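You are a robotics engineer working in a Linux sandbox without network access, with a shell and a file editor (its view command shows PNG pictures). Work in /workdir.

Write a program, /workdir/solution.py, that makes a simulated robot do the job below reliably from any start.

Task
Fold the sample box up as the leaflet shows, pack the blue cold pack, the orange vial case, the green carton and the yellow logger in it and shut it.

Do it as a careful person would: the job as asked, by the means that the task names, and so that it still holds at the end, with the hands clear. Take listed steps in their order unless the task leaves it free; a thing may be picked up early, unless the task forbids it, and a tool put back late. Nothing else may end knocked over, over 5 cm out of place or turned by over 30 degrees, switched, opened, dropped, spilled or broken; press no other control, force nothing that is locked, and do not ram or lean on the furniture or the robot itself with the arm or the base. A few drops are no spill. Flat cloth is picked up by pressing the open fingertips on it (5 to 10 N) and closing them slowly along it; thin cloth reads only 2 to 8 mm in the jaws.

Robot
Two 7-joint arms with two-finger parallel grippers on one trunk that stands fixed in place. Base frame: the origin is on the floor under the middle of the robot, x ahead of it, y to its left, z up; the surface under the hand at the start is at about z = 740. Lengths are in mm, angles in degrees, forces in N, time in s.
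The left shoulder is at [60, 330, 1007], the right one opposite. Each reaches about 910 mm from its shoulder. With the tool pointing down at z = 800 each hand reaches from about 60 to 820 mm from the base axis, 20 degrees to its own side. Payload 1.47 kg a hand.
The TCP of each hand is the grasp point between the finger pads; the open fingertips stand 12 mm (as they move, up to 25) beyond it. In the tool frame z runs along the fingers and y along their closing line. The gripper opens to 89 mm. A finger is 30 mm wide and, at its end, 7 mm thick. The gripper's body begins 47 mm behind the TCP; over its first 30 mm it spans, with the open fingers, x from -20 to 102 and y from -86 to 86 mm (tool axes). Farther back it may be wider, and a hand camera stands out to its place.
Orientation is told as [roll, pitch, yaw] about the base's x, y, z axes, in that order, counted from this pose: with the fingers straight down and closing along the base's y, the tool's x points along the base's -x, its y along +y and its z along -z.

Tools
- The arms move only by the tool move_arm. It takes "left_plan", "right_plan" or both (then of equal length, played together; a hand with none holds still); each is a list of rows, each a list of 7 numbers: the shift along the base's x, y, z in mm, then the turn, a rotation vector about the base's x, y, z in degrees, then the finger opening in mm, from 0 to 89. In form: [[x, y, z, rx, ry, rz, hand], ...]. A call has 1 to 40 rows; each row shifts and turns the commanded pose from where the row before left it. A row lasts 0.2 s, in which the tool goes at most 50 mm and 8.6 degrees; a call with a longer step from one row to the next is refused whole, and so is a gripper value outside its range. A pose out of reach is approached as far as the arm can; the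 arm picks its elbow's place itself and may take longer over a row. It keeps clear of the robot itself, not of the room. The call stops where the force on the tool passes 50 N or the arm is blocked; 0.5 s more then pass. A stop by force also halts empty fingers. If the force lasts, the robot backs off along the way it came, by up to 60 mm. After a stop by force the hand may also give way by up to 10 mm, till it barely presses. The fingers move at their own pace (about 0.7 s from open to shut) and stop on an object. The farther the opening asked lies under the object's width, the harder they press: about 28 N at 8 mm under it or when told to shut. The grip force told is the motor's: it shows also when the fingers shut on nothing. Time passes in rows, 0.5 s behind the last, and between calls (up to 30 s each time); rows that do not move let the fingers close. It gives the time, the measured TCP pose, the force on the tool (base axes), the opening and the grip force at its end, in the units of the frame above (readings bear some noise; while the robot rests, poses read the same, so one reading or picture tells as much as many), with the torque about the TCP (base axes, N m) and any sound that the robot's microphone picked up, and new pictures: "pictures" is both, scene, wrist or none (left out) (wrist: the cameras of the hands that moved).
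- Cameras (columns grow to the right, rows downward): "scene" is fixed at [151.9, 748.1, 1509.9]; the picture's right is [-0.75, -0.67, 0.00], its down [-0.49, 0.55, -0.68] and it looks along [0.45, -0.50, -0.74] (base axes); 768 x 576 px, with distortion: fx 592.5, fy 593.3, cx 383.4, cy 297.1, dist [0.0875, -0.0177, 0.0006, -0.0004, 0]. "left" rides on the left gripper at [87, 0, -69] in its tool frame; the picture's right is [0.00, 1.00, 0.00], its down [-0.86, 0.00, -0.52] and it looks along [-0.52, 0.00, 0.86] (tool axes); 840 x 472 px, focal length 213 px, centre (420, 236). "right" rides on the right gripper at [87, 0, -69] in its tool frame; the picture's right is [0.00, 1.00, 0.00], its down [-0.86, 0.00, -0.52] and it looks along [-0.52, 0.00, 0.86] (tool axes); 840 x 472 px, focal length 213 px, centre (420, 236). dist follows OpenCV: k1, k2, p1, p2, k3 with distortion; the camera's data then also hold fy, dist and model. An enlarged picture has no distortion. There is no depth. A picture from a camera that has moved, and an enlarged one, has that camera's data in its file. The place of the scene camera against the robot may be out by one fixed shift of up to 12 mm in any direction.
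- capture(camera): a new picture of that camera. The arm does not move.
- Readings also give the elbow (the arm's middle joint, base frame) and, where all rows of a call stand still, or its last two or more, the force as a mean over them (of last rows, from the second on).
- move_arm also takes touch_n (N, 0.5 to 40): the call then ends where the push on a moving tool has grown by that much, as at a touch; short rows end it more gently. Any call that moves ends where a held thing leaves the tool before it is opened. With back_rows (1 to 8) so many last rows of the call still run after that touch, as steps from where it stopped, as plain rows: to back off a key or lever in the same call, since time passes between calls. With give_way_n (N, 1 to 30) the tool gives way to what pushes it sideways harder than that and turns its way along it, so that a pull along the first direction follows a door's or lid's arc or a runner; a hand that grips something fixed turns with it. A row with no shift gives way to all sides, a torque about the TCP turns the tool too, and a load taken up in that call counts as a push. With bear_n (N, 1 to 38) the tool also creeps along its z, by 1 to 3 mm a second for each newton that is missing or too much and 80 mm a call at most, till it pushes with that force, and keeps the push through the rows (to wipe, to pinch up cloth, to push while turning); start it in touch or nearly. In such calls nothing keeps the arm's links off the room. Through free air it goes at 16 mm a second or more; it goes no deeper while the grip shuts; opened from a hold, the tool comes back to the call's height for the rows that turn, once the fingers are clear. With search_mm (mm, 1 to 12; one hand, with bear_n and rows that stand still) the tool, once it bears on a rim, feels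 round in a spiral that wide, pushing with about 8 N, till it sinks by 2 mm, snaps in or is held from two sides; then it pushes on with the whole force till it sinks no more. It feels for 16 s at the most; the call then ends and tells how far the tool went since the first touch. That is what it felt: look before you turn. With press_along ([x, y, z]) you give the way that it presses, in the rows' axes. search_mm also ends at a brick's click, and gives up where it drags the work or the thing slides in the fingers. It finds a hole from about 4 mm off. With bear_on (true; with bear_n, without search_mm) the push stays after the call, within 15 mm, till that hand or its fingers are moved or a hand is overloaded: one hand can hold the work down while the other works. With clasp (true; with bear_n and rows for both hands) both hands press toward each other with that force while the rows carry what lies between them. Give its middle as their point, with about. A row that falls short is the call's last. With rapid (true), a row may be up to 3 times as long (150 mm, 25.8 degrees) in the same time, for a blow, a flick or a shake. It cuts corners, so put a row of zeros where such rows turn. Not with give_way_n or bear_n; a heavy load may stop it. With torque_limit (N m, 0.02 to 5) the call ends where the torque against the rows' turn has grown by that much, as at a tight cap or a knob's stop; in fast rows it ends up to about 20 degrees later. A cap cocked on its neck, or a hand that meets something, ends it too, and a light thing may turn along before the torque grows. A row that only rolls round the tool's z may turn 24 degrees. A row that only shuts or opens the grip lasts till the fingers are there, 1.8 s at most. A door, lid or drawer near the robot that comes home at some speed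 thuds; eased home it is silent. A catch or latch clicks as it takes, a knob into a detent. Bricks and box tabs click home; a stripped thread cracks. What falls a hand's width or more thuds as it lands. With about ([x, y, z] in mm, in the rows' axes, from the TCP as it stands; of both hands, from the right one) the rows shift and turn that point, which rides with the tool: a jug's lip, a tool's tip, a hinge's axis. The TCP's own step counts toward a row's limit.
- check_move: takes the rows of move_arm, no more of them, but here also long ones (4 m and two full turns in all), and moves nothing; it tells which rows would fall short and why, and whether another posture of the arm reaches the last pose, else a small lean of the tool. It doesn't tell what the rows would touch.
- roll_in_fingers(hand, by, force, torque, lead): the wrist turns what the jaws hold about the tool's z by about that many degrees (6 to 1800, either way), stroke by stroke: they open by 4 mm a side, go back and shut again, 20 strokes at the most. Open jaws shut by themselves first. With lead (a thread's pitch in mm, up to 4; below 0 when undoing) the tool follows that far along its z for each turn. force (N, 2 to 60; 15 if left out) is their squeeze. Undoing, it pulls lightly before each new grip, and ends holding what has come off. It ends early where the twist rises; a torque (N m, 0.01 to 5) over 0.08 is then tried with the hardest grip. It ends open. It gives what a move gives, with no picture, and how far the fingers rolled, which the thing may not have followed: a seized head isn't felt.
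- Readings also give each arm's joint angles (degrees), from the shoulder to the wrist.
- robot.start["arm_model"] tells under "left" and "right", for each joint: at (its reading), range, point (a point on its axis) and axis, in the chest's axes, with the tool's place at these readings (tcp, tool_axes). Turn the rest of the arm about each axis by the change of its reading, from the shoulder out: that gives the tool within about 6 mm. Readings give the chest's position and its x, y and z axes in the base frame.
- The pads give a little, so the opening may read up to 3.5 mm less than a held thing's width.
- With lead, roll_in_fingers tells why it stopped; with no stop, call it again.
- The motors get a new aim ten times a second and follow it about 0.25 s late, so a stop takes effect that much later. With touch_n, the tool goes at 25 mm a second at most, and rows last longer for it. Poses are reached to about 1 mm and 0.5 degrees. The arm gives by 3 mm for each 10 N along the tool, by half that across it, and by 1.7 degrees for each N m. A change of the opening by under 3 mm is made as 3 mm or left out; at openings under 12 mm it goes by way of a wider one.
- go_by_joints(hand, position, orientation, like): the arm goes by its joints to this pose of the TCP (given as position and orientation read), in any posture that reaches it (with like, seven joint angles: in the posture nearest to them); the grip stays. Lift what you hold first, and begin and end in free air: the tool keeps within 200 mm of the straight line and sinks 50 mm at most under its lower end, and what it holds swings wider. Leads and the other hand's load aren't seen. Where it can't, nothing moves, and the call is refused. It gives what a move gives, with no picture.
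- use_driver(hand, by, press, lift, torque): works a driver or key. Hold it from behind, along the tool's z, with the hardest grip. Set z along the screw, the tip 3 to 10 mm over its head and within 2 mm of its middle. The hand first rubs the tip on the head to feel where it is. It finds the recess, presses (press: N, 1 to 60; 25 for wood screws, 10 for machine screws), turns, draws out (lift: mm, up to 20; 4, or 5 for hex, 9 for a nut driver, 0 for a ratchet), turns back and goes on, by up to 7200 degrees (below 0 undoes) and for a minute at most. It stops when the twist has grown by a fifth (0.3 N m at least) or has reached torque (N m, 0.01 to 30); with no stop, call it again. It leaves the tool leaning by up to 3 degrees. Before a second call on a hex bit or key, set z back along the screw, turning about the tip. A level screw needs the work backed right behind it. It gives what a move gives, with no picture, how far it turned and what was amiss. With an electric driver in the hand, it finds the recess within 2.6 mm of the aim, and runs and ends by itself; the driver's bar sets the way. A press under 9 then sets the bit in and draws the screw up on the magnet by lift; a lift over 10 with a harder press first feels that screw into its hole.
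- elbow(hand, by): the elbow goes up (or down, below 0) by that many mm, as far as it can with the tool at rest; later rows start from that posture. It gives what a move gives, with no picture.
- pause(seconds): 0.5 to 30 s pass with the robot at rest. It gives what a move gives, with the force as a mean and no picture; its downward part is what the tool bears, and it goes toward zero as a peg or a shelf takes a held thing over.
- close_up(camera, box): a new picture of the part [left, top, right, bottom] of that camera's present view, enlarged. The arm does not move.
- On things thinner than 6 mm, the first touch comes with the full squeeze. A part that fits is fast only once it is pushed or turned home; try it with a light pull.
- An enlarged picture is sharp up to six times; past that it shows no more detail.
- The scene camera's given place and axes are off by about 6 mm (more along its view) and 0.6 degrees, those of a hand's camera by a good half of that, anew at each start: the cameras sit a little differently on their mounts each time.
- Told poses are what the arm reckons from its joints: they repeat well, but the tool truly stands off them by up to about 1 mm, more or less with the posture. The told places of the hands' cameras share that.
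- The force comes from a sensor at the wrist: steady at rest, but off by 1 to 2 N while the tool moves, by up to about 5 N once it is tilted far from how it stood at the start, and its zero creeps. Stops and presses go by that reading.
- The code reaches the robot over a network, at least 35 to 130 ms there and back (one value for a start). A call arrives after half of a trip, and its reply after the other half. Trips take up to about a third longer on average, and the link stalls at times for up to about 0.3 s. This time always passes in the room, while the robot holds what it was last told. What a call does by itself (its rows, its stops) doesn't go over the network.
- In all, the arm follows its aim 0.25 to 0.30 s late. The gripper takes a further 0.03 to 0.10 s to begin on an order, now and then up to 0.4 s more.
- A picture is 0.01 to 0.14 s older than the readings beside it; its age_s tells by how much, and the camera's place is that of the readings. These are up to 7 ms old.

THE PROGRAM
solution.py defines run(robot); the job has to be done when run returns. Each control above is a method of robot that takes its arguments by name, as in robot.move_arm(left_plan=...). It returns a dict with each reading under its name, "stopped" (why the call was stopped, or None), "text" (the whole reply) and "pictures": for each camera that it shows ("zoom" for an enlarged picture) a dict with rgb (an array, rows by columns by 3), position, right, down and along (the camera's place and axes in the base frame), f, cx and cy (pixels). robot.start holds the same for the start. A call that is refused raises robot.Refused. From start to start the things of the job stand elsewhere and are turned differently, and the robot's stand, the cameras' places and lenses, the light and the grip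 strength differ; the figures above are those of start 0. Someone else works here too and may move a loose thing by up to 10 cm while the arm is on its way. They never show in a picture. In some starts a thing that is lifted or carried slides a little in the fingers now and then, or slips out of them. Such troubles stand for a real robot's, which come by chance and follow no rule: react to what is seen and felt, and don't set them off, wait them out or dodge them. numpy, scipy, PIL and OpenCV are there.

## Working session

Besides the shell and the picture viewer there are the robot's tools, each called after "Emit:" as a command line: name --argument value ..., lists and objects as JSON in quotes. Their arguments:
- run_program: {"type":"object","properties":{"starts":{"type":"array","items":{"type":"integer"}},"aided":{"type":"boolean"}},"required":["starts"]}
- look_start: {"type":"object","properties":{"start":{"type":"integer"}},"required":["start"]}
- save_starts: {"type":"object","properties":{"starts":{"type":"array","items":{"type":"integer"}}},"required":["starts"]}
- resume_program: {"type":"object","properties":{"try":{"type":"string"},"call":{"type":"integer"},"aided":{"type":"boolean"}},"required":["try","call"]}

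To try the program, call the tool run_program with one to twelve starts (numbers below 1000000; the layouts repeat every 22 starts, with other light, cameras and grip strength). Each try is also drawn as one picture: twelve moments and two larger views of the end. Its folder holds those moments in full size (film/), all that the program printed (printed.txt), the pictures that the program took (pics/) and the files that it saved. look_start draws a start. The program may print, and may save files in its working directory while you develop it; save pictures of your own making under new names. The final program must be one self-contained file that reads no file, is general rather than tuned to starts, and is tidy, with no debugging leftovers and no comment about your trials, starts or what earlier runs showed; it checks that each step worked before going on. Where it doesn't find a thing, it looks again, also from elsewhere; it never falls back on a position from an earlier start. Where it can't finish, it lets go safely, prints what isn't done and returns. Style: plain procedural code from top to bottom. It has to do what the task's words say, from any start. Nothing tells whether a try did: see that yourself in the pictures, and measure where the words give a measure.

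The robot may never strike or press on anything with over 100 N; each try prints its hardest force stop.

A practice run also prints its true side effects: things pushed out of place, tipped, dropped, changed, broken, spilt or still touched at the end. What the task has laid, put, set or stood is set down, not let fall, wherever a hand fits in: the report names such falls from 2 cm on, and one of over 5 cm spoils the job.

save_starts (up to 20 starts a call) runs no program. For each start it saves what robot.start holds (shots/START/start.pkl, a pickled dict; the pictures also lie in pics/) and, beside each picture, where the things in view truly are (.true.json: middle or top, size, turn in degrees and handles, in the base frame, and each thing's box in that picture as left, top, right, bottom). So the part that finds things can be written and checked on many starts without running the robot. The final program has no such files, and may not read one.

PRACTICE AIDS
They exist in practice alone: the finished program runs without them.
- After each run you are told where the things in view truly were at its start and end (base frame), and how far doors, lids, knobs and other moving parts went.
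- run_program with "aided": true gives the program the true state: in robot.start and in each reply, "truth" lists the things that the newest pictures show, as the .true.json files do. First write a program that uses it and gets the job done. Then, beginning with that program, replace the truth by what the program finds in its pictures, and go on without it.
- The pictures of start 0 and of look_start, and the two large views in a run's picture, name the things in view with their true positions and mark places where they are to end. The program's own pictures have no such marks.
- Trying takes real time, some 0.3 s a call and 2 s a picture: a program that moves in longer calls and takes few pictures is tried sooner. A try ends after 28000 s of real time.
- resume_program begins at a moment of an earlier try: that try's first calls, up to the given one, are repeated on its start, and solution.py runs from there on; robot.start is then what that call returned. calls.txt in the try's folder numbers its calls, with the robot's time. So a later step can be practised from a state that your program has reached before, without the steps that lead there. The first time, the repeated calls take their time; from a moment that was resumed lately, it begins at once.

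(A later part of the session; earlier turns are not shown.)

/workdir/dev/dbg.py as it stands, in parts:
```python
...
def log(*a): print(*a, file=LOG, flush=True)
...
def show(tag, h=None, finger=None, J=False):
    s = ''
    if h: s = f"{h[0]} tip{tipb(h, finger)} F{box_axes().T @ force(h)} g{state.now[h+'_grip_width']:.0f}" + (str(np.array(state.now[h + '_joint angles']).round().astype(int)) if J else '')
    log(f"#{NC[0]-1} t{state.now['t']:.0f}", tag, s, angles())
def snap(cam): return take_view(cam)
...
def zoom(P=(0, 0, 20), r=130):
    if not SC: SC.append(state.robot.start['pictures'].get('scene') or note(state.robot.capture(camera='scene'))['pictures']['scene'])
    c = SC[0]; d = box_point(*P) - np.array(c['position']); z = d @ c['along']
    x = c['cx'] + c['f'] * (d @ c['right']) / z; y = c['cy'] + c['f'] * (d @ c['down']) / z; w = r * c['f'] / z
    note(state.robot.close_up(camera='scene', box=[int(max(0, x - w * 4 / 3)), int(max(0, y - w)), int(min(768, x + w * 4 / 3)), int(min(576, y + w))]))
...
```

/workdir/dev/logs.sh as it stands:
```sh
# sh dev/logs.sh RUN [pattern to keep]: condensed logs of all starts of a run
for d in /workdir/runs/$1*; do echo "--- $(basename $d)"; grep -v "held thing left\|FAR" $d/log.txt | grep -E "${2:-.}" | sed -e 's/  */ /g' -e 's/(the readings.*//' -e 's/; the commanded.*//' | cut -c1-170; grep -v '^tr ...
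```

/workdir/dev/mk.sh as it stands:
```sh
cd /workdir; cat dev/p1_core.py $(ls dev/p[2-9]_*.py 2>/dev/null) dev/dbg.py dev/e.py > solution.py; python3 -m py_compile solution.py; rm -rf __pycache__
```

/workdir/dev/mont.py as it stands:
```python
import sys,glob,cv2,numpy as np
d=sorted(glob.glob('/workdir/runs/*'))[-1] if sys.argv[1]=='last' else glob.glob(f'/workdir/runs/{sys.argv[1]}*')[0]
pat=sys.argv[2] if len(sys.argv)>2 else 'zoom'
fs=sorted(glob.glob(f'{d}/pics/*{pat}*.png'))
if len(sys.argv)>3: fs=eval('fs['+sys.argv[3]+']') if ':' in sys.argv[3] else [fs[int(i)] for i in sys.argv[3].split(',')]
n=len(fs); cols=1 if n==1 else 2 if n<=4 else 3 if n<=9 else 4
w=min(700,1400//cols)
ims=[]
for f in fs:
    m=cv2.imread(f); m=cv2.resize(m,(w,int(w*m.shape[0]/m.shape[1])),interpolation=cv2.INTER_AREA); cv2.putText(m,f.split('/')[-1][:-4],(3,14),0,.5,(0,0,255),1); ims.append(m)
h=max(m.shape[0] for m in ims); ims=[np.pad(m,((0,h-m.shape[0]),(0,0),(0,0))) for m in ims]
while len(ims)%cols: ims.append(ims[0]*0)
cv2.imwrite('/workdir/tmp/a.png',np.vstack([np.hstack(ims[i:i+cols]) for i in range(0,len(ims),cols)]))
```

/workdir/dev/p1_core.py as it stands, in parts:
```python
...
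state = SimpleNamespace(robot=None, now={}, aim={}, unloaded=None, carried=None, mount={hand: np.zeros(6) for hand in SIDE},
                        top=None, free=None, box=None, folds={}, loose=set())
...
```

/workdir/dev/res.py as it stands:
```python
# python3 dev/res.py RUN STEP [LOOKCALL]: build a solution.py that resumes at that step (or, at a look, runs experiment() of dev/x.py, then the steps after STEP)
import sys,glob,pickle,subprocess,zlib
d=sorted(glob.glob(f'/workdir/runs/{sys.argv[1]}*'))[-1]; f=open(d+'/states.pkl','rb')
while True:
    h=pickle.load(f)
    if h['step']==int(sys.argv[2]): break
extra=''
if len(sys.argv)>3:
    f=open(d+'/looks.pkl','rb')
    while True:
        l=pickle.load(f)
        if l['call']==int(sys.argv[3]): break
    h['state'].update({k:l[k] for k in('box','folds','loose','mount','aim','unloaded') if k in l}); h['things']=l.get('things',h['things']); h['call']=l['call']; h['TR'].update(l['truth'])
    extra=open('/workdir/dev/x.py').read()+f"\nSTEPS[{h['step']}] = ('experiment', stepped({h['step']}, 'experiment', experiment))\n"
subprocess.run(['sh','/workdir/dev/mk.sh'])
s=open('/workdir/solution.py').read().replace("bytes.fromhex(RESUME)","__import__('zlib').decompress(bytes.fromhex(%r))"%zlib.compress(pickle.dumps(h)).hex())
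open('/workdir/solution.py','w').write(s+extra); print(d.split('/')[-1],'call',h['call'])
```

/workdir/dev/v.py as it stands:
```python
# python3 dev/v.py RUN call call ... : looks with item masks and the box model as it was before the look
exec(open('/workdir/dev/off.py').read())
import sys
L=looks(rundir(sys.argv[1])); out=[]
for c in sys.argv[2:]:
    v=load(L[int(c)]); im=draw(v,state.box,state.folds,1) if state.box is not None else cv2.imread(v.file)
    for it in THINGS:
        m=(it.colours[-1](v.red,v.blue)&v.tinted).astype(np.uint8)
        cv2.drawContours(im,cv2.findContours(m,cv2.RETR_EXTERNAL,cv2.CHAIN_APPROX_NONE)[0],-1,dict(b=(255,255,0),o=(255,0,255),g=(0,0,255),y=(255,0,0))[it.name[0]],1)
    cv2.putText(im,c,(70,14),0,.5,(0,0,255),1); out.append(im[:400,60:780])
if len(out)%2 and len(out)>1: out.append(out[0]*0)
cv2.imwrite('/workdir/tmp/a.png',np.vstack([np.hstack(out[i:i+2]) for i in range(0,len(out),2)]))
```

Emit:
run_program --starts '[2,0,9]' --aided true

```text
start 2: the program ran to its end; ended at 615 s after 259 calls; force stops 0; side effects: none; picture: runs/047_start2/film.png
truly, at the start (base frame, mm): sample box middle [575.0, 99.0, 741.0], turned 14.0 degrees; blue cold pack middle [610.0, -240.0, 750.0], turned -127.0 degrees; sample box inside top [575.0, 101.0, 743.0], turned 14.0 degrees; orange vial case middle [466.0, -117.0, 751.0], turned 153.0 degrees; green carton middle [722.0, -162.0, 751.0], turned -172.0 degrees; yellow logger middle [777.0, -251.0, 749.0], turned -8.0 degrees; sample box left back ear middle [425.0, 173.0, 741.0], turned to 0.0 degrees (shut 90.0, open 0.0); sample box left side middle [451.0, 69.0, 741.0], turned to 0.0 degrees (shut 90.0, open 0.0); sample box back wall middle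 [550.0, 204.0, 741.0], turned to -0.0 degrees (shut 90.0, open 0.0); sample box left lid wing middle [410.0, 280.0, 741.0], turned to 0.0 degrees (shut 90.0, open 0.0); sample box lid middle [525.0, 304.0, 741.0], turned to -0.0 degrees (shut 90.0, open 0.0); sample box left front ear middle [477.0, -36.0, 741.0], turned to -0.0 degrees (shut 90.0, open 0.0); sample box front wall middle [601.0, -6.0, 741.0], turned to -0.0 degrees (shut 90.0, open 0.0); sample box wall top middle [609.0, -35.0, 741.0], turned to -0.0 degrees (shut 90.0, open 0.0); sample box right back ear middle [674.0, 234.0, 741.0], turned to 0.0 degrees (shut 90.0, open 0.0); sample box lid flap middle [501.0, 400.0, 741.0], turned to 0.0 degrees (shut 90.0, open 0.0)
truly, at the end (base frame, mm): sample box middle [530.0, 141.0, 742.0], turned 1.0 degrees; sample box inside top [530.0, 143.0, 743.0], turned 1.0 degrees; sample box lid middle [527.0, 352.0, 741.0], turned to 0.0 degrees (shut 90.0, open 0.0); sample box right lid wing middle [631.0, 357.0, 761.0], turned to 68.4 degrees (shut 90.0, open 0.0); sample box right back ear middle [601.0, 220.0, 768.0], turned to 91.0 degrees (shut 90.0, open 0.0); sample box back wall middle [528.0, 249.0, 742.0], turned to -0.0 degrees (shut 90.0, open 0.0); sample box left back ear middle [457.0, 218.0, 768.0], turned to 90.6 degrees (shut 90.0, open 0.0); sample box left lid wing middle [430.0, 355.0, 762.0], turned to 91.9 degrees (shut 90.0, open 0.0); sample box lid flap middle [526.0, 451.0, 742.0], turned to 0.1 degrees (shut 90.0, open 0.0); sample box right side middle [631.0, 143.0, 768.0], turned to 89.2 degrees (shut 90.0, open 0.0); sample box left side middle [428.0, 140.0, 768.0], turned to 90.4 degrees (shut 90.0, open 0.0); sample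 box wall top middle [531.0, 63.0, 795.0], turned to 89.5 degrees (shut 90.0, open 0.0); sample box inner wall middle [530.0, 67.0, 769.0], turned to 89.7 degrees (shut 90.0, open 0.0); sample box front wall middle [531.0, 59.0, 768.0], turned to 89.5 degrees (shut 90.0, open 0.0); leaflet middle [925.0, 175.0, 873.0], turned -81.0 degrees
truly, parts that move: sample box left back ear turns from 90 (shut) to 0 (open) degrees: 0 at the start, -61.9 to 157.9 on the way, 90.6 at the end; sample box left side turns from 90 (shut) to 0 (open) degrees: 0 at the start, 0 to 155.8 on the way, 90.4 at the end; sample box back wall turns from 90 (shut) to 0 (open) degrees: -0 at the start, -0.2 to 0.3 on the way, -0 at the end; sample box left lid wing turns from 90 (shut) to 0 (open) degrees: 0 at the start, 0 to 154.7 on the way, 91.9 at the end; sample box lid turns from 90 (shut) to 0 (open) degrees: -0 at the start, -0 to 0.1 on the way, 0 at the end; sample box left front ear turns from 90 (shut) to 0 (open) degrees: -0 at the start, -61.9 to 159.9 on the way, 89.6 at the end; sample box front wall turns from 90 (shut) to 0 (open) degrees: -0 at the start, -0 to 90.6 on the way, 89.5 at the end; sample box wall top turns from 90 (shut) to 0 (open) degrees: -0 at the start, -1.4 to 98.4 on the way, 89.5 at the end
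Stopped: the far wing keeps springing back. Not done: fold the lid's wings and flap; raise the back wall; pack the things; shut the lid.

start 0: the program ran to its end; ended at 861 s after 403 calls; force stops 0; side effects: none; picture: runs/047_start0/film.png
truly, at the start (base frame, mm): sample box middle [603.0, 249.0, 741.0], turned 14.0 degrees; blue cold pack middle [544.0, -255.0, 750.0], turned 129.0 degrees; sample box inside top [603.0, 251.0, 743.0], turned 14.0 degrees; orange vial case middle [453.0, -21.0, 751.0], turned 39.0 degrees; green carton middle [608.0, -47.0, 751.0], turned -112.0 degrees; yellow logger middle [711.0, 16.0, 749.0], turned 68.0 degrees; sample box left side middle [479.0, 218.0, 741.0], turned to 0.0 degrees (shut 90.0, open 0.0); sample box left back ear middle [453.0, 322.0, 741.0], turned to 0.0 degrees (shut 90.0, open 0.0); sample box left front ear middle [506.0, 114.0, 741.0], turned to -0.0 degrees (shut 90.0, open 0.0); sample box back wall middle [577.0, 354.0, 741.0], turned to -0.0 degrees (shut 90.0, open 0.0); sample box front wall middle [630.0, 144.0, 741.0], turned to -0.0 degrees (shut 90.0, open 0.0); sample box left lid wing middle [437.0, 429.0, 741.0], turned to 0.0 degrees (shut 90.0, open 0.0); sample box wall top middle [637.0, 115.0, 741.0], turned to -0.0 degrees (shut 90.0, open 0.0); sample box inner wall middle [644.0, 87.0, 741.0], turned to -0.0 degrees (shut 90.0, open 0.0); sample box lid middle [552.0, 454.0, 741.0], turned to 0.0 degrees (shut 90.0, open 0.0); sample box right side middle [728.0, 280.0, 741.0], turned to 0.0 degrees (shut 90.0, open 0.0)
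truly, at the end (base frame, mm): sample box middle [543.0, 148.0, 741.0], turned 6.0 degrees; sample box inside top [542.0, 150.0, 743.0], turned 6.0 degrees; yellow logger middle [582.0, 187.0, 752.0], turned 96.0 degrees; sample box wall top middle [551.0, 70.0, 795.0], turned to 89.6 degrees (shut 90.0, open 0.0); sample box front wall middle [551.0, 67.0, 768.0], turned to 89.5 degrees (shut 90.0, open 0.0); sample box inner wall middle [550.0, 74.0, 768.0], turned to 89.6 degrees (shut 90.0, open 0.0); sample box lid flap middle [550.0, 78.0, 771.0], turned to 86.9 degrees (shut 90.0, open 0.0); sample box left back ear middle [463.0, 219.0, 768.0], turned to 89.8 degrees (shut 90.0, open 0.0); sample box back wall middle [534.0, 230.0, 768.0], turned to 87.7 degrees (shut 90.0, open 0.0); sample box left side middle [442.0, 138.0, 768.0], turned to 90.4 degrees (shut 90.0, open 0.0); sample box left lid wing middle [448.0, 142.0, 773.0], turned to 97.4 degrees (shut 90.0, open 0.0); sample box lid middle [542.0, 155.0, 794.0], turned to 92.9 degrees (shut 90.0, open 0.0); sample box right back ear middle [606.0, 233.0, 768.0], turned to 89.9 degrees (shut 90.0, open 0.0); sample box right lid wing middle [637.0, 162.0, 773.0], turned to 95.4 degrees (shut 90.0, open 0.0); sample box right side middle [644.0, 159.0, 768.0], turned to 90.1 degrees (shut 90.0, open 0.0)
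truly, parts that move: sample box left side turns from 90 (shut) to 0 (open) degrees: 0 at the start, 0 to 154 on the way, 90.4 at the end; sample box left back ear turns from 90 (shut) to 0 (open) degrees: 0 at the start, -56 to 157.7 on the way, 89.8 at the end; sample box left front ear turns from 90 (shut) to 0 (open) degrees: -0 at the start, -56 to 160.2 on the way, 89.6 at the end; sample box back wall turns from 90 (shut) to 0 (open) degrees: -0 at the start, -0.5 to 90.5 on the way, 87.7 at the end; sample box front wall turns from 90 (shut) to 0 (open) degrees: -0 at the start, -0 to 90.6 on the way, 89.5 at the end; sample box left lid wing turns from 90 (shut) to 0 (open) degrees: 0 at the start, 0 to 163.5 on the way, 97.4 at the end; sample box wall top turns from 90 (shut) to 0 (open) degrees: -0 at the start, -0.8 to 98.3 on the way, 89.6 at the end; sample box inner wall turns from 90 (shut) to 0 (open) degrees: -0 at the start, -1.3 to 109.1 on the way, 89.6 at the end
The box is folded, packed and shut.

start 9: the program ran to its end; ended at 594 s after 247 calls; force stops 0; side effects: none; picture: runs/047_start9/film.png
truly, at the start (base frame, mm): sample box middle [533.0, 197.0, 741.0], turned 3.0 degrees; blue cold pack middle [535.0, -140.0, 750.0], turned 177.0 degrees; sample box inside top [533.0, 199.0, 743.0], turned 3.0 degrees; orange vial case middle [677.0, -252.0, 751.0], turned -3.0 degrees; green carton middle [734.0, -71.0, 751.0], turned 94.0 degrees; yellow logger middle [482.0, -61.0, 749.0], turned -122.0 degrees; sample box left side middle [405.0, 190.0, 741.0], turned to 0.0 degrees (shut 90.0, open 0.0); sample box left front ear middle [411.0, 83.0, 741.0], turned to -0.0 degrees (shut 90.0, open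 0.0); sample box left back ear middle [399.0, 297.0, 741.0], turned to 0.0 degrees (shut 90.0, open 0.0); sample box front wall middle [539.0, 89.0, 741.0], turned to -0.0 degrees (shut 90.0, open 0.0); sample box wall top middle [541.0, 59.0, 741.0], turned to -0.0 degrees (shut 90.0, open 0.0); sample box back wall middle [527.0, 305.0, 741.0], turned to -0.0 degrees (shut 90.0, open 0.0); sample box inner wall middle [542.0, 30.0, 741.0], turned to -0.0 degrees (shut 90.0, open 0.0); sample box left lid wing middle [404.0, 405.0, 741.0], turned to 0.0 degrees (shut 90.0, open 0.0); sample box right side middle [661.0, 204.0, 741.0], turned to 0.0 degrees (shut 90.0, open 0.0); sample box right front ear middle [667.0, 97.0, 741.0], turned to -0.0 degrees (shut 90.0, open 0.0)
truly, at the end (base frame, mm): sample box middle [535.0, 142.0, 742.0], turned 1.0 degrees; sample box inside top [535.0, 144.0, 743.0], turned 1.0 degrees; yellow logger middle [482.0, -61.0, 749.0], turned -122.0 degrees; sample box right lid wing middle [637.0, 358.0, 760.0], turned to 66.9 degrees (shut 90.0, open 0.0); sample box lid middle [532.0, 353.0, 741.0], turned to 0.0 degrees (shut 90.0, open 0.0); sample box lid flap middle [531.0, 452.0, 742.0], turned to 0.1 degrees (shut 90.0, open 0.0); sample box right back ear middle [607.0, 221.0, 768.0], turned to 90.9 degrees (shut 90.0, open 0.0); sample box back wall middle [534.0, 250.0, 741.0], turned to -0.0 degrees (shut 90.0, open 0.0); sample box left lid wing middle [438.0, 355.0, 762.0], turned to 97.8 degrees (shut 90.0, open 0.0); sample box left back ear middle [462.0, 219.0, 768.0], turned to 89.7 degrees (shut 90.0, open 0.0); sample box right side middle [637.0, 143.0, 768.0], turned to 89.3 degrees (shut 90.0, open 0.0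); sample box left side middle [434.0, 140.0, 768.0], turned to 90.5 degrees (shut 90.0, open 0.0); sample box wall top middle [536.0, 63.0, 795.0], turned to 90.4 degrees (shut 90.0, open 0.0); sample box inner wall middle [536.0, 67.0, 768.0], turned to 88.9 degrees (shut 90.0, open 0.0); sample box front wall middle [536.0, 60.0, 768.0], turned to 89.5 degrees (shut 90.0, open 0.0); leaflet middle [904.0, 147.0, 873.0], turned -83.0 degrees
truly, parts that move: sample box left side turns from 90 (shut) to 0 (open) degrees: 0 at the start, 0 to 155.5 on the way, 90.5 at the end; sample box left front ear turns from 90 (shut) to 0 (open) degrees: -0 at the start, -60.9 to 160.4 on the way, 89.6 at the end; sample box left back ear turns from 90 (shut) to 0 (open) degrees: 0 at the start, -60.9 to 156.9 on the way, 89.7 at the end; sample box front wall turns from 90 (shut) to 0 (open) degrees: -0 at the start, -0 to 90.6 on the way, 89.5 at the end; sample box wall top turns from 90 (shut) to 0 (open) degrees: -0 at the start, -1.3 to 98.2 on the way, 90.4 at the end; sample box back wall turns from 90 (shut) to 0 (open) degrees: -0 at the start, -0.1 to 0.2 on the way, -0 at the end; sample box inner wall turns from 90 (shut) to 0 (open) degrees: -0 at the start, -1 to 104.6 on the way, 88.9 at the end; sample box left lid wing turns from 90 (shut) to 0 (open) degrees: 0 at the start, 0 to 164.2 on the way, 97.8 at the end
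Stopped: the far wing keeps springing back. Not done: fold the lid's wings and flap; raise the back wall; pack the things; shut the lid.
```

```bash
cd /workdir; sh dev/logs.sh 047 "BAD|STOP|FAIL|==|pry[0-9]|SOUND|None|roll|TEXT|take|set_down"
```

```text
--- 047_start0
#16 t38 == 0 find the box and the things (24s) box[603. 249. 14.1] 
#21 t49 take orange vial case r tip[-209.9 -223.9 3.6] F[-0.6 -0.2 0.2] g40 
#26 t57 set_down orange vial case r tip[-222.3 -267.2 88. ] F[-0.4 -0.2 0.3] g47 
#39 t75 take yellow logger r tip[ -1.6 -309.2 4.2] F[-0.4 0. 2.2] g34 
#44 t83 set_down yellow logger r tip[ 6.4 -340.9 86.8] F[-0.2 -0.3 0.3] g41 
#44 t83 == 1 make room (30s) box[603. 249. 14.1] 
 pry0 NS #55 out52.2 z0.3 push6.9 up-4.7 ['-0']
 pry0 NS #56 out38.0 z32.3 push10.6 up-3.8 ['37']
#66 t126 == 2 bring the box within reach (44s) box[544.2 232.8 0. ] NS50
 pry0 FS #83 out51.8 z1.8 push9.6 up2.6 ['2']
 pry0 FS #84 out37.2 z36.1 push8.0 up0.7 ['41']
#96 t222 == 3 raise the sides (99s) box[547.9 236.5 0.2] NbE-30 NfE-30 NS91 FbE-16 FfE-16 FS88
#128 t292 == 4 fold the ears in (72s) box[546.5 230.7 0.1] NbE90 NfE93 NS86 FbE91 FfE91 FS88
 pry0 f #134 out110.7 z1.1 push6.5 up-3.9 ['0']
 pry0 f #135 out73.6 z74.3 push-0.1 up0.1 ['1']
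 pry1 f #142 out110.2 z1.1 push5.6 up-2.5 ['1']
 pry1 f #143 out73.2 z74.1 push0.4 up0.0 ['1']
 pry2 f #150 out109.4 z1.4 push4.6 up-2.0 ['1']
 pry2 f #151 out75.3 z73.9 push4.4 up-1.9 ['29']
#167 t369 roll_inner_wall f r tip[ -0.1 -78.1 75.4] F[-0.2 -0.5 0.5] g30 f90 inner100 NbE90 NfE90 NS90 FbE91 FfE90 FS90 top80
 SOUND 169 heard: click, click
#183 t396 == 5 fold the front wall over (119s) box[548.8 229.7 0.2] f90 inner89 NbE90 NfE90 NS90 FbE91 FfE90 FS90 top90
 STOP 193 stopped in row 6 (right hand): the arm was blocked
 pry0 NW #199 out38.8 z0.2 push1.8 up-3.0 ['0']
 pry1 NW #205 out43.8 z0.4 push6.8 up-5.0 ['0']
 pry1 NW #206 out25.6 z26.9 push0.3 up0.4 ['0']
 STOP 208 stopped in row 6 (right hand): the arm was blocked
 pry2 NW #214 out39.7 z3.1 push3.5 up-6.5 ['-0']
 pry2 NW #215 out22.4 z26.5 push0.2 up0.4 ['0']
 pry3 NW #222 out44.0 z0.2 push8.6 up-5.9 ['0']
 pry3 NW #223 out34.0 z24.1 push13.7 up-3.5 ['31']
 STOP 230 stopped in row 5 (right hand): the arm was blocked
 pry0 FW #235 out40.4 z0.6 push4.5 up1.0 ['0']
 pry0 FW #236 out23.1 z26.4 push1.0 up1.4 ['0']
 pry1 FW #243 out41.8 z1.4 push6.5 up1.1 ['2']
 pry1 FW #244 out24.5 z26.6 push0.7 up1.6 ['0']
 pry2 FW #251 out43.1 z2.1 push8.5 up1.2 ['3']
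 pry2 FW #252 out25.1 z26.6 push0.3 up0.9 ['13']
 STOP 254 stopped in row 4 (right hand): the arm was blocked
 pry3 FW #259 out40.6 z0.5 push6.1 up0.4 ['13']
 pry3 FW #260 out23.2 z23.6 push4.5 up2.9 ['46']
 TEXT 273 right hand out of reach, approached as far as the arm can: row 4 (row 4: the arm is stretched; short by 0.0 mm and 0.0 degrees)
 pry0 flap #278 out42.3 z1.2 push7.5 up-1.1 ['0']
 pry0 flap #279 out31.6 z27.3 push9.6 up-1.7 ['36']
#293 t641 == 6 fold the lid's wings and flap (275s) box[543.9 154.6 5.5] f90 inner90 NbE90 NfE90 NW97 NS90 flap66 FbE91 FfE90 FW97 FS90 top90
#312 t678 == 7 raise the back wall (49s) box[541.3 153.2 5.8] b32 f90 inner90 NbE90 NfE90 NW97 NS91 lid1 flap66 FbE91 FfE90 FW95 FS90 top90
#317 t687 take blue cold pack r tip[ -37.3 -405. 4.3] F[-0.2 -0.2 0.6] g50 b32 f90 inner90 NbE90 NfE90 NW97 NS91 lid1 flap66 FbE91 FfE90 FW95 FS90 top90
 sight#320 b floor72 None 
#324 t699 set_down blue cold pack r tip[-41.7 30.3 89.2] F[-0.3 -0.1 0.6] g57 b32 f90 inner90 NbE90 NfE90 NW97 NS91 lid1 flap66 FbE91 FfE90 FW95 FS90 top90
#329 t708 take orange vial case r tip[-113.6 -208.2 3.8] F[-0.1 0.1 0.7] g40 b32 f90 inner90 NbE90 NfE90 NW97 NS91 lid1 flap66 FbE91 FfE90 FW95 FS90 top90
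#334 t715 set_down orange vial case r tip[-129.9 -258.2 87.1] F[-0.2 -0.3 0.6] g47 b32 f90 inner90 NbE90 NfE90 NW97 NS91 lid1 flap66 FbE91 FfE90 FW95 FS90 top90
#339 t722 take orange vial case r tip[-130.6 -258.3 5. ] F[-0.2 -0.3 0.6] g40 b32 f90 inner90 NbE90 NfE90 NW97 NS91 lid1 flap66 FbE91 FfE90 FW95 FS90 top90
#346 t734 set_down orange vial case r tip[ 42.8 -27.1 86.6] F[-0.5 -0. 0.8] g47 b32 f90 inner90 NbE90 NfE90 NW97 NS91 lid1 flap66 FbE91 FfE90 FW95 FS90 top90
#351 t741 take green carton r tip[ 45.8 -204.7 4.6] F[-0.3 -0.6 2.1] g35 b32 f90 inner90 NbE90 NfE90 NW97 NS91 lid1 flap66 FbE91 FfE90 FW95 FS90 top90
#356 t749 set_down green carton r tip[ 23.1 -266.8 86.6] F[ 0.1 -0.4 -0.1] g42 b32 f90 inner90 NbE90 NfE90 NW97 NS91 lid1 flap66 FbE91 FfE90 FW95 FS90 top90
#361 t755 take green carton r tip[ 24. -266.7 4.5] F[ 0.2 -0.3 0.5] g34 b32 f90 inner90 NbE90 NfE90 NW97 NS91 lid1 flap66 FbE91 FfE90 FW95 FS90 top90
 look#363 r BAD n121/130 a[1238 0] err[ 1.7 0.4 -0. ] b34/32 FW100 flap64/66 NW101
 look#363 r BAD n121/130 a[1238 0] err[ 1.7 0.4 -0. ] b34/32 FW100 flap64/66 NW101
 look#363 r BAD n117/129 a[1238 0] err[ 1.8 0.4 -0. ] b34/32 FW100 flap64/66 NW99
#368 t766 set_down green carton r tip[-42.1 -30.3 86.5] F[ 0.1 -0.2 0.5] g42 b32 f90 inner90 NbE90 NfE90 NW97 NS91 lid1 flap66 FbE91 FfE90 FW95 FS90 top90
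#373 t773 take yellow logger r tip[ 125.1 -247.9 4.2] F[0. 0. 0.6] g34 b32 f90 inner90 NbE90 NfE90 NW97 NS91 lid1 flap66 FbE91 FfE90 FW95 FS90 top90
#380 t784 set_down yellow logger r tip[41.4 32.8 87.1] F[-0.4 0.1 0.7] g41 b32 f90 inner90 NbE90 NfE90 NW97 NS91 lid1 flap66 FbE91 FfE90 FW95 FS90 top90
#380 t784 == 8 pack the things (82s) box[541.7 153.9 5.9] b32 f90 inner90 NbE90 NfE90 NW97 NS91 lid1 flap66 FbE91 FfE90 FW95 FS90 top90
#403 t861 == 9 shut the lid (74s) box[541.8 148.4 5.9] b88 f90 inner90 NbE90 NfE90 NW97 NS90 lid93 flap87 FbE90 FfE90 FW95 FS90 top90
The box is folded, packed and shut.
--- 047_start2
#16 t38 == 0 find the box and the things (24s) box[575. 99.4 14. ] 
#21 t49 take yellow logger r tip[ 110.8 -388.2 4.6] F[-0.3 -0.2 2. ] g34 
#26 t57 set_down yellow logger r tip[ 70.7 -385.8 87.8] F[-0. 0.2 0.2] g41 
#26 t57 == 1 make room (13s) box[575. 99.4 14. ] 
 pry0 NS #37 out50.7 z0.4 push6.8 up-4.9 ['0']
 pry0 NS #38 out37.9 z32.3 push10.7 up-2.9 ['37']
#48 t102 == 2 bring the box within reach (49s) box[534.5 234.7 0.6] NS50
 pry0 FS #65 out52.9 z3.0 push11.9 up1.9 ['3']
 pry0 FS #66 out33.7 z32.6 push0.8 up1.8 ['12']
 pry1 FS #73 out50.7 z2.9 push5.4 up0.9 ['16']
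 pry1 FS #74 out31.0 z32.5 push3.4 up3.0 ['54']
#80 t184 == 3 raise the sides (86s) box[537.9 237.8 0.8] NbE-34 NfE-34 NS92 FbE-13 FfE-13 FS87
 look#83 l BAD n147/199 a[ 3 2112] err[-0.1 0.4 0.1] FbE-11/-13 FfE-11/-13 FS84/87 NbE-24 NfE-34/-34 NS104/92
 look#83 l BAD n148/195 a[ 0 3954] err[-0.1 0.6 0.1] FbE-13/-13 FfE1/-13 FS92/87 NbE-23 NfE-32/-34 NS107/92
 look#83 l BAD n147/199 a[ 3 2112] err[-0.1 0.4 0.1] FbE-11/-13 FfE-11/-13 FS84/87 NbE-24 NfE-34/-34 NS104/92
#114 t257 == 4 fold the ears in (79s) box[537.8 230.6 0.7] NbE91 NfE93 NS87 FbE91 FfE91 FS87
 pry0 f #120 out111.0 z0.5 push7.8 up-4.2 ['0']
 pry0 f #121 out74.2 z73.3 push0.3 up0.1 ['2']
 pry1 f #128 out111.0 z0.5 push8.8 up-4.1 ['2']
 pry1 f #129 out77.9 z74.6 push6.5 up-3.1 ['31']
#146 t326 roll_inner_wall f r tip[ -0.8 -78.4 75.2] F[ 0.2 -0. 0.1] g30 f90 inner100 NbE91 NfE90 NS90 FbE91 FfE90 FS89 top79
 SOUND 148 heard: click, click
#162 t352 == 5 fold the front wall over (114s) box[541.7 229.3 0.6] f90 inner89 NbE91 NfE90 NS90 FbE91 FfE90 FS89 top90
 STOP 172 stopped in row 6 (right hand): the arm was blocked
 pry0 NW #178 out40.4 z-1.9 push2.1 up0.0 ['-0']
 pry0 NW #179 out23.4 z25.1 push-0.4 up2.7 ['1']
 pry1 NW #186 out41.3 z-0.8 push5.0 up-0.7 ['0']
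 pry1 NW #187 out24.0 z26.6 push0.1 up0.6 ['0']
 STOP 189 stopped in row 5 (right hand): the arm was blocked
 pry2 NW #195 out38.7 z-0.3 push0.8 up1.9 ['0']
 pry3 NW #201 out42.5 z-1.9 push6.4 up-1.7 ['0']
 pry3 NW #202 out33.9 z22.2 push14.4 up-0.6 ['32']
 STOP 209 stopped in row 6 (right hand): the arm was blocked
 pry0 FW #214 out39.8 z0.4 push4.9 up1.1 ['0']
 pry0 FW #215 out24.1 z26.7 push0.6 up1.4 ['0']
 pry1 FW #222 out40.0 z0.2 push2.2 up-0.5 ['0']
 pry1 FW #223 out22.4 z26.7 push-0.4 up0.1 ['7']
 pry2 FW #230 out43.7 z4.1 push9.9 up1.1 ['11']
 pry2 FW #231 out29.9 z29.3 push7.0 up0.8 ['49']
FAILED set_fold:804 < fold_wings_and_flap:953 the far wing keeps springing back
Stopped: the far wing keeps springing back. Not done: fold the lid's wings and flap; raise the back wall; pack the things; shut the lid.
--- 047_start9
#16 t38 == 0 find the box and the things (24s) box[533.3 197.5 3.1] 
#21 t50 take green carton r tip[ 184. -276.4 3.6] F[-0.2 0.1 2. ] g34 
#26 t57 set_down green carton r tip[ 142.8 -284.6 86.7] F[ 0.1 -0.5 -0.2] g42 
#26 t57 == 1 make room (13s) box[533.3 197.5 3.1] 
 pry0 NS #37 out52.3 z0.6 push7.7 up-5.6 ['-0']
 pry0 NS #38 out39.4 z32.2 push11.4 up-3.5 ['37']
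#48 t102 == 2 bring the box within reach (47s) box[542.1 232.9 -0.4] NS50
 pry0 FS #65 out52.1 z1.9 push9.0 up1.1 ['2']
 pry0 FS #66 out37.4 z36.4 push7.3 up-0.6 ['43']
#72 t171 == 3 raise the sides (70s) box[545. 235.8 -0.1] NbE-33 NfE-33 NS92 FbE-10 FfE-10 FS86
#104 t241 == 4 fold the ears in (73s) box[543.6 229.6 0. ] NbE90 NfE92 NS88 FbE91 FfE90 FS86
 pry0 f #110 out111.2 z0.6 push8.6 up-4.2 ['-0']
 pry0 f #111 out78.4 z75.0 push5.5 up-3.0 ['30']
 SOUND 128 heard: click, click
#131 t299 roll_inner_wall f r tip[ 0.7 -77.3 76.4] F[ 0. -0.2 0.3] g30 f90 inner98 NbE90 NfE90 NS90 FbE91 FfE90 FS89 top81
#147 t326 == 5 fold the front wall over (97s) box[548.6 229.1 0.2] f90 inner88 NbE90 NfE90 NS90 FbE91 FfE90 FS89 top91
 STOP 157 stopped in row 6 (right hand): the arm was blocked
 pry0 NW #163 out38.9 z0.5 push2.3 up-2.3 ['0']
 pry0 NW #164 out22.7 z27.0 push-0.1 up0.7 ['0']
 pry1 NW #171 out42.7 z0.4 push7.2 up-3.7 ['0']
 pry1 NW #172 out25.2 z26.7 push-0.3 up1.2 ['0']
 STOP 174 stopped in row 5 (right hand): the arm was blocked
 pry2 NW #180 out39.4 z0.7 push2.3 up-2.5 ['0']
 pry2 NW #181 out21.4 z27.0 push-0.4 up0.9 ['1']
 pry3 NW #188 out43.5 z0.5 push7.8 up-4.8 ['1']
 pry3 NW #189 out33.3 z24.8 push13.9 up-4.0 ['34']
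 STOP 196 stopped in row 5 (right hand): the arm was blocked
 pry0 FW #201 out40.4 z0.7 push4.3 up-0.6 ['0']
 pry0 FW #202 out22.9 z26.9 push0.5 up0.9 ['0']
 pry1 FW #209 out41.1 z1.1 push6.5 up-0.1 ['1']
 pry1 FW #210 out24.2 z25.9 push0.5 up0.6 ['0']
 pry2 FW #217 out43.5 z3.2 push8.3 up1.8 ['3']
 pry2 FW #218 out30.9 z31.4 push7.7 up-0.4 ['43']
FAILED set_fold:804 < fold_wings_and_flap:953 the far wing keeps springing back
Stopped: the far wing keeps springing back. Not done: fold the lid's wings and flap; raise the back wall; pack the things; shut the lid.
```

View /workdir/runs/047_start0/film.png

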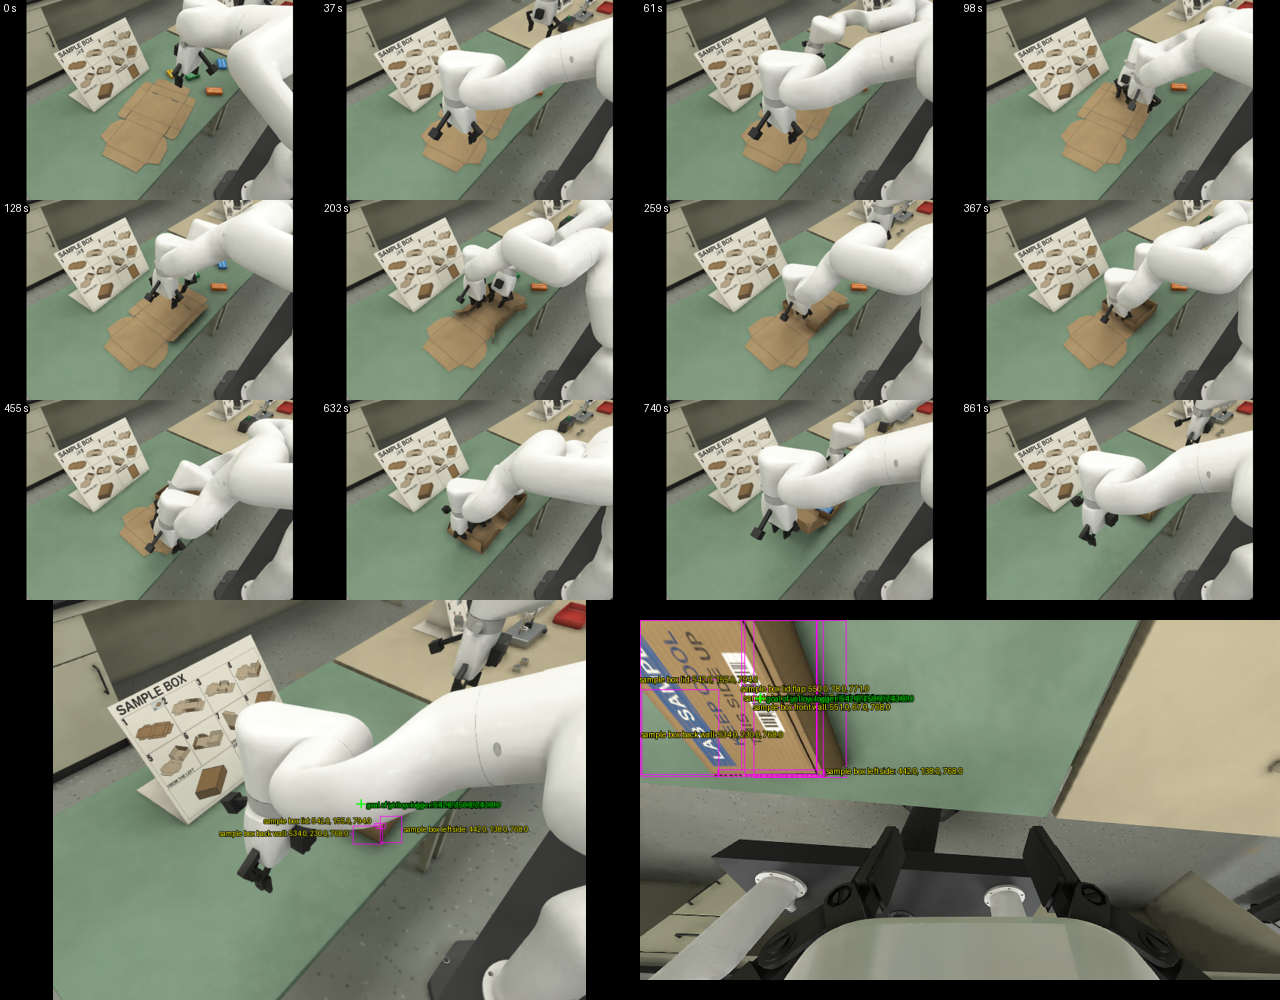

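```bash
cd /workdir && sed -n '/pry2 FW #218/,$p' runs/047_start9/log.txt | sed -e 's/f90 inner.*NW/NW/' -e 's/  */ /g' | cut -c1-150; echo; sed -n '/pry3 FW #260/,/== 6/p' runs/047_start0/log.txt | sed -e 's/f90 inner.*NW/NW/' -e 's/  */ /g' | cut -c1-150
```

```text
 pry2 FW #218 out30.9 z31.4 push7.7 up-0.4 ['43']
#219 t464 pry FW l tip[112.2 244.2 28.7] F[ 0.2 -0.7 -0.1] g89 NW98 NS90 FbE91 FfE90 FW18 FS89 top90
#220 t471 push_up FW l tip[ 69. 244.6 30.2] F[13.9 -0.8 18.8] g33 NW98 NS90 FbE91 FfE90 FW111 FS89 top90
 look#224 l ok n146/176 a[0 0] err[1.6 2.8 0.5] FW67/66 NW99/98
#226 t493 push_up FW l tip[ 69.3 245.6 29.6] F[14.6 -0.2 21.5] g33 NW98 NS90 FbE91 FfE90 FW111 FS89 top90
 look#230 l ok n147/177 a[0 0] err[0.9 3.5 0.4] FW68/66 NW99/98
#232 t519 push_up FW l tip[ 69.3 245.2 29.3] F[14.4 -0.6 21.5] g33 NW98 NS90 FbE91 FfE90 FW112 FS89 top90
 look#236 l ok n145/175 a[0 0] err[1. 3.6 0.4] FW68/66 NW99/98
#238 t551 push_up FW l tip[ 69.7 245.2 29.2] F[14.5 -0.7 20.1] g32 NW98 NS90 FbE91 FfE90 FW112 FS89 top90
 look#242 l ok n154/174 a[0 0] err[1. 2.8 0.1] FW69/67 NW99/98
FAILED set_fold:804 < fold_wings_and_flap:953 the far wing keeps springing back
 STOP 246 stopped in row 3 (right hand): the held thing left the tool; the commanded pose is now the measured one

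 pry3 FW #260 out23.2 z23.6 push4.5 up2.9 ['46']
#261 t546 pry FW l tip[108.7 245.6 27. ] F[-0.4 -0.3 0. ] g89 NW98 NS90 FbE91 FfE90 FW20 FS90 top90
#262 t553 push_up FW l tip[ 53.1 245.2 9.6] F[-0.4 0. 0.3] g30 NW98 NS90 FbE91 FfE90 FW20 FS90 top90
 look#266 l ok n171/178 a[0 0] err[1.9 2.5 0.2] FW26/20 NW98/98
#268 t575 push_up FW l tip[ 54.9 244.9 12. ] F[0.4 0.1 4.5] g30 NW97 NS90 FbE91 FfE90 FW162 FS90 top90
 look#272 l ok n144/152 a[0 0] err[1.7 2.6 0.5] FW100/98 NW98/97
 TEXT 273 right hand out of reach, approached as far as the arm can: row 4 (row 4: the arm is stretched; short by 0.0 mm and 0.0 degrees)
 look#275 l ok n196/223 a[0 0] err[0.4 2.4 0.2] FW177/98 NW99/97
 pry0 flap #278 out42.3 z1.2 push7.5 up-1.1 ['0']
 pry0 flap #279 out31.6 z27.3 push9.6 up-1.7 ['36']
#280 t608 pry flap l tip[ 0. 301.5 27.7] F[-0.4 -0.3 0.1] g89 NW97 NS90 flap14 FbE91 FfE90 FW97 FS90 top90
#281 t613 push_up flap l tip[ 1.4 264.2 30. ] F[-0.7 3.8 3.4] g31 NW97 NS90 flap102 FbE91 FfE90 FW97 FS90 top90
 look#285 l ok n213/227 a[0 0] err[-1. -0.1 -0.1] FW166/97 flap54/58 NW99/97
#287 t627 push_up flap l tip[ 0.4 261.6 28.3] F[-1.2 3.5 1.2] g30 NW97 NS90 flap114 FbE91 FfE90 FW97 FS90 top90
 look#291 l ok n215/223 a[0 0] err[-0.1 -0.4 -0.3] FW165/97 flap64/66 NW99/97
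 STOP 292 stopped in row 3 (right hand): the held thing left the tool; the commanded pose is now the measured one
#293 t641 == 6 fold the lid's wings and flap (275s) box[543.9 154.6 5.5] NW97 NS90 flap66 FbE91 FfE90 FW97 FS90 top90
```

```bash
cd /workdir && grep -n "look#1[5-9]\|look#2[01]" runs/047_start9/log.txt | cut -c1-90; python3 dev/v.py 047_start9 160 224
```

```text
51:  look#153 r ok n193/204 a[0 0] err[ 0.4 -0.1  0. ] 
55:  look#160 l ok n250/258 a[0 0] err[-0.8  3.   0.2] 
58:  look#168 l ok n243/253 a[0 0] err[-0.7  2.6  0.1] 
63:  look#177 l ok n259/266 a[0 0] err[-0.9  3.  -0.1] 
66:  look#185 l ok n250/258 a[0 0] err[-0.6  3.  -0. ] 
71:  look#195 l ok n161/167 a[0 0] err[-1.6  2.6 -0.3] NW100/98
73:  look#198 l ok n229/243 a[0 0] err[ 0.2  3.3 -0.2] NW99/98
76:  look#206 l ok n222/242 a[42  0] err[-0.3  3.1 -0.4] NW100/98
79:  look#214 l ok n219/233 a[296   0] err[-0.3  2.5 -0. ] NW100/98
```

View /workdir/tmp/a.png

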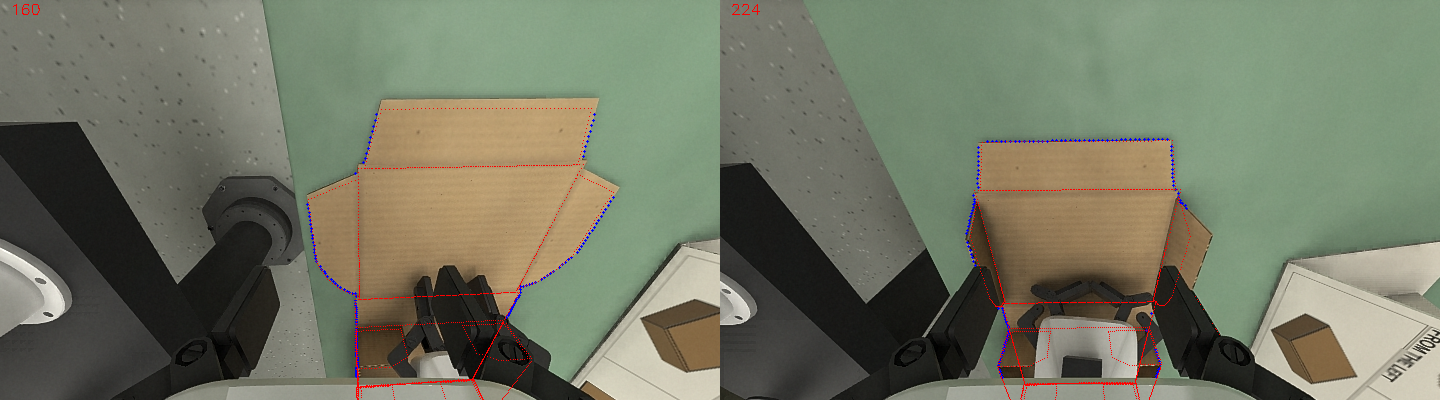

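```bash
cd /workdir && cat > dev/x.py <<'E'
def experiment():
    show('R', 'right', J=True); show('L', 'left', J=True); log(state.now['left_torque'], state.now['right_torque'])
    snap('left'); snap('right'); zoom((60, 200, 30), 110)
    raise SystemExit
E
python3 dev/res.py 047_start9 6 214
```

```text
047_start9 call 214
```

Emit:
resume_program --try "047_start9" --call 220 --aided true

```text
start 9: the program ran to its end; ended at 471 s after 4 calls; force stops 0; side effects: sendout lid is still touched; sendout right dust is still touched; picture: runs/048_start9/film.png
truly, at the start (base frame, mm): sample box middle [533.0, 197.0, 741.0], turned 3.0 degrees; blue cold pack middle [535.0, -140.0, 750.0], turned 177.0 degrees; sample box inside top [533.0, 199.0, 743.0], turned 3.0 degrees; orange vial case middle [677.0, -252.0, 751.0], turned -3.0 degrees; green carton middle [734.0, -71.0, 751.0], turned 94.0 degrees; yellow logger middle [482.0, -61.0, 749.0], turned -122.0 degrees; sample box left side middle [405.0, 190.0, 741.0], turned to 0.0 degrees (shut 90.0, open 0.0); sample box left front ear middle [411.0, 83.0, 741.0], turned to -0.0 degrees (shut 90.0, open 0.0); sample box left back ear middle [399.0, 297.0, 741.0], turned to 0.0 degrees (shut 90.0, open 0.0); sample box front wall middle [539.0, 89.0, 741.0], turned to -0.0 degrees (shut 90.0, open 0.0); sample box wall top middle [541.0, 59.0, 741.0], turned to -0.0 degrees (shut 90.0, open 0.0); sample box back wall middle [527.0, 305.0, 741.0], turned to -0.0 degrees (shut 90.0, open 0.0); sample box inner wall middle [542.0, 30.0, 741.0], turned to -0.0 degrees (shut 90.0, open 0.0); sample box left lid wing middle [404.0, 405.0, 741.0], turned to 0.0 degrees (shut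 90.0, open 0.0); sample box right side middle [661.0, 204.0, 741.0], turned to 0.0 degrees (shut 90.0, open 0.0); sample box right front ear middle [667.0, 97.0, 741.0], turned to -0.0 degrees (shut 90.0, open 0.0)
truly, at the end (base frame, mm): sample box middle [534.0, 147.0, 742.0], turned -2.0 degrees; sample box inside top [534.0, 148.0, 743.0], turned -2.0 degrees; sample box lid middle [540.0, 358.0, 741.0], turned to 0.1 degrees (shut 90.0, open 0.0); sample box right lid wing middle [630.0, 359.0, 761.0], turned to 111.2 degrees (shut 90.0, open 0.0); sample box back wall middle [537.0, 255.0, 741.0], turned to -0.1 degrees (shut 90.0, open 0.0); sample box lid flap middle [543.0, 456.0, 741.0], turned to 0.1 degrees (shut 90.0, open 0.0); sample box left lid wing middle [446.0, 364.0, 762.0], turned to 97.9 degrees (shut 90.0, open 0.0); sample box right back ear middle [609.0, 223.0, 768.0], turned to 90.9 degrees (shut 90.0, open 0.0); sample box left back ear middle [465.0, 227.0, 768.0], turned to 89.8 degrees (shut 90.0, open 0.0); sample box left side middle [433.0, 149.0, 768.0], turned to 90.5 degrees (shut 90.0, open 0.0); leaflet middle [904.0, 147.0, 873.0], turned -83.0 degrees
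truly, parts that move: sample box left side turns from 90 (shut) to 0 (open) degrees: 0 at the start, 0 to 155.5 on the way, 90.5 at the end; sample box left front ear turns from 90 (shut) to 0 (open) degrees: -0 at the start, -60.9 to 160.4 on the way, 89.6 at the end; sample box left back ear turns from 90 (shut) to 0 (open) degrees: 0 at the start, -60.9 to 156.9 on the way, 89.8 at the end; sample box front wall turns from 90 (shut) to 0 (open) degrees: -0 at the start, -0 to 90.6 on the way, 89.5 at the end; sample box wall top turns from 90 (shut) to 0 (open) degrees: -0 at the start, -1.3 to 98.2 on the way, 90.4 at the end; sample box back wall turns from 90 (shut) to 0 (open) degrees: -0 at the start, -0.1 to 0.2 on the way, -0.1 at the end; sample box inner wall turns from 90 (shut) to 0 (open) degrees: -0 at the start, -1 to 104.6 on the way, 88.9 at the end; sample box left lid wing turns from 90 (shut) to 0 (open) degrees: 0 at the start, 0 to 164.2 on the way, 97.9 at the end
```

```bash
cd /workdir && cat runs/048*/log.txt | cut -c1-150; python3 dev/mont.py last _ -3:
```

```text
#214 t471 R r tip[  5.5 182.1 -12.3] F[-0.3  3.9 33. ] g66[ 51  80  -3  37  30  36 120] f90 inner89 NbE90 NfE90 NW98 NS90 FbE91 FfE90 FW111 FS89  top9
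#214 t471 L l tip[ 55.5 239.8  30. ] F[14.  -0.4 18.8] g33[  1  31  -8 105   5  46  78] f90 inner89 NbE90 NfE90 NW98 NS90 FbE91 FfE90 FW111 FS89  top9
[-0.07, -0.61, 0.07] [-0.69, 1.22, 0.17]
    TEXT 218 4.76 times; it has an f, cx and cy of its own
```

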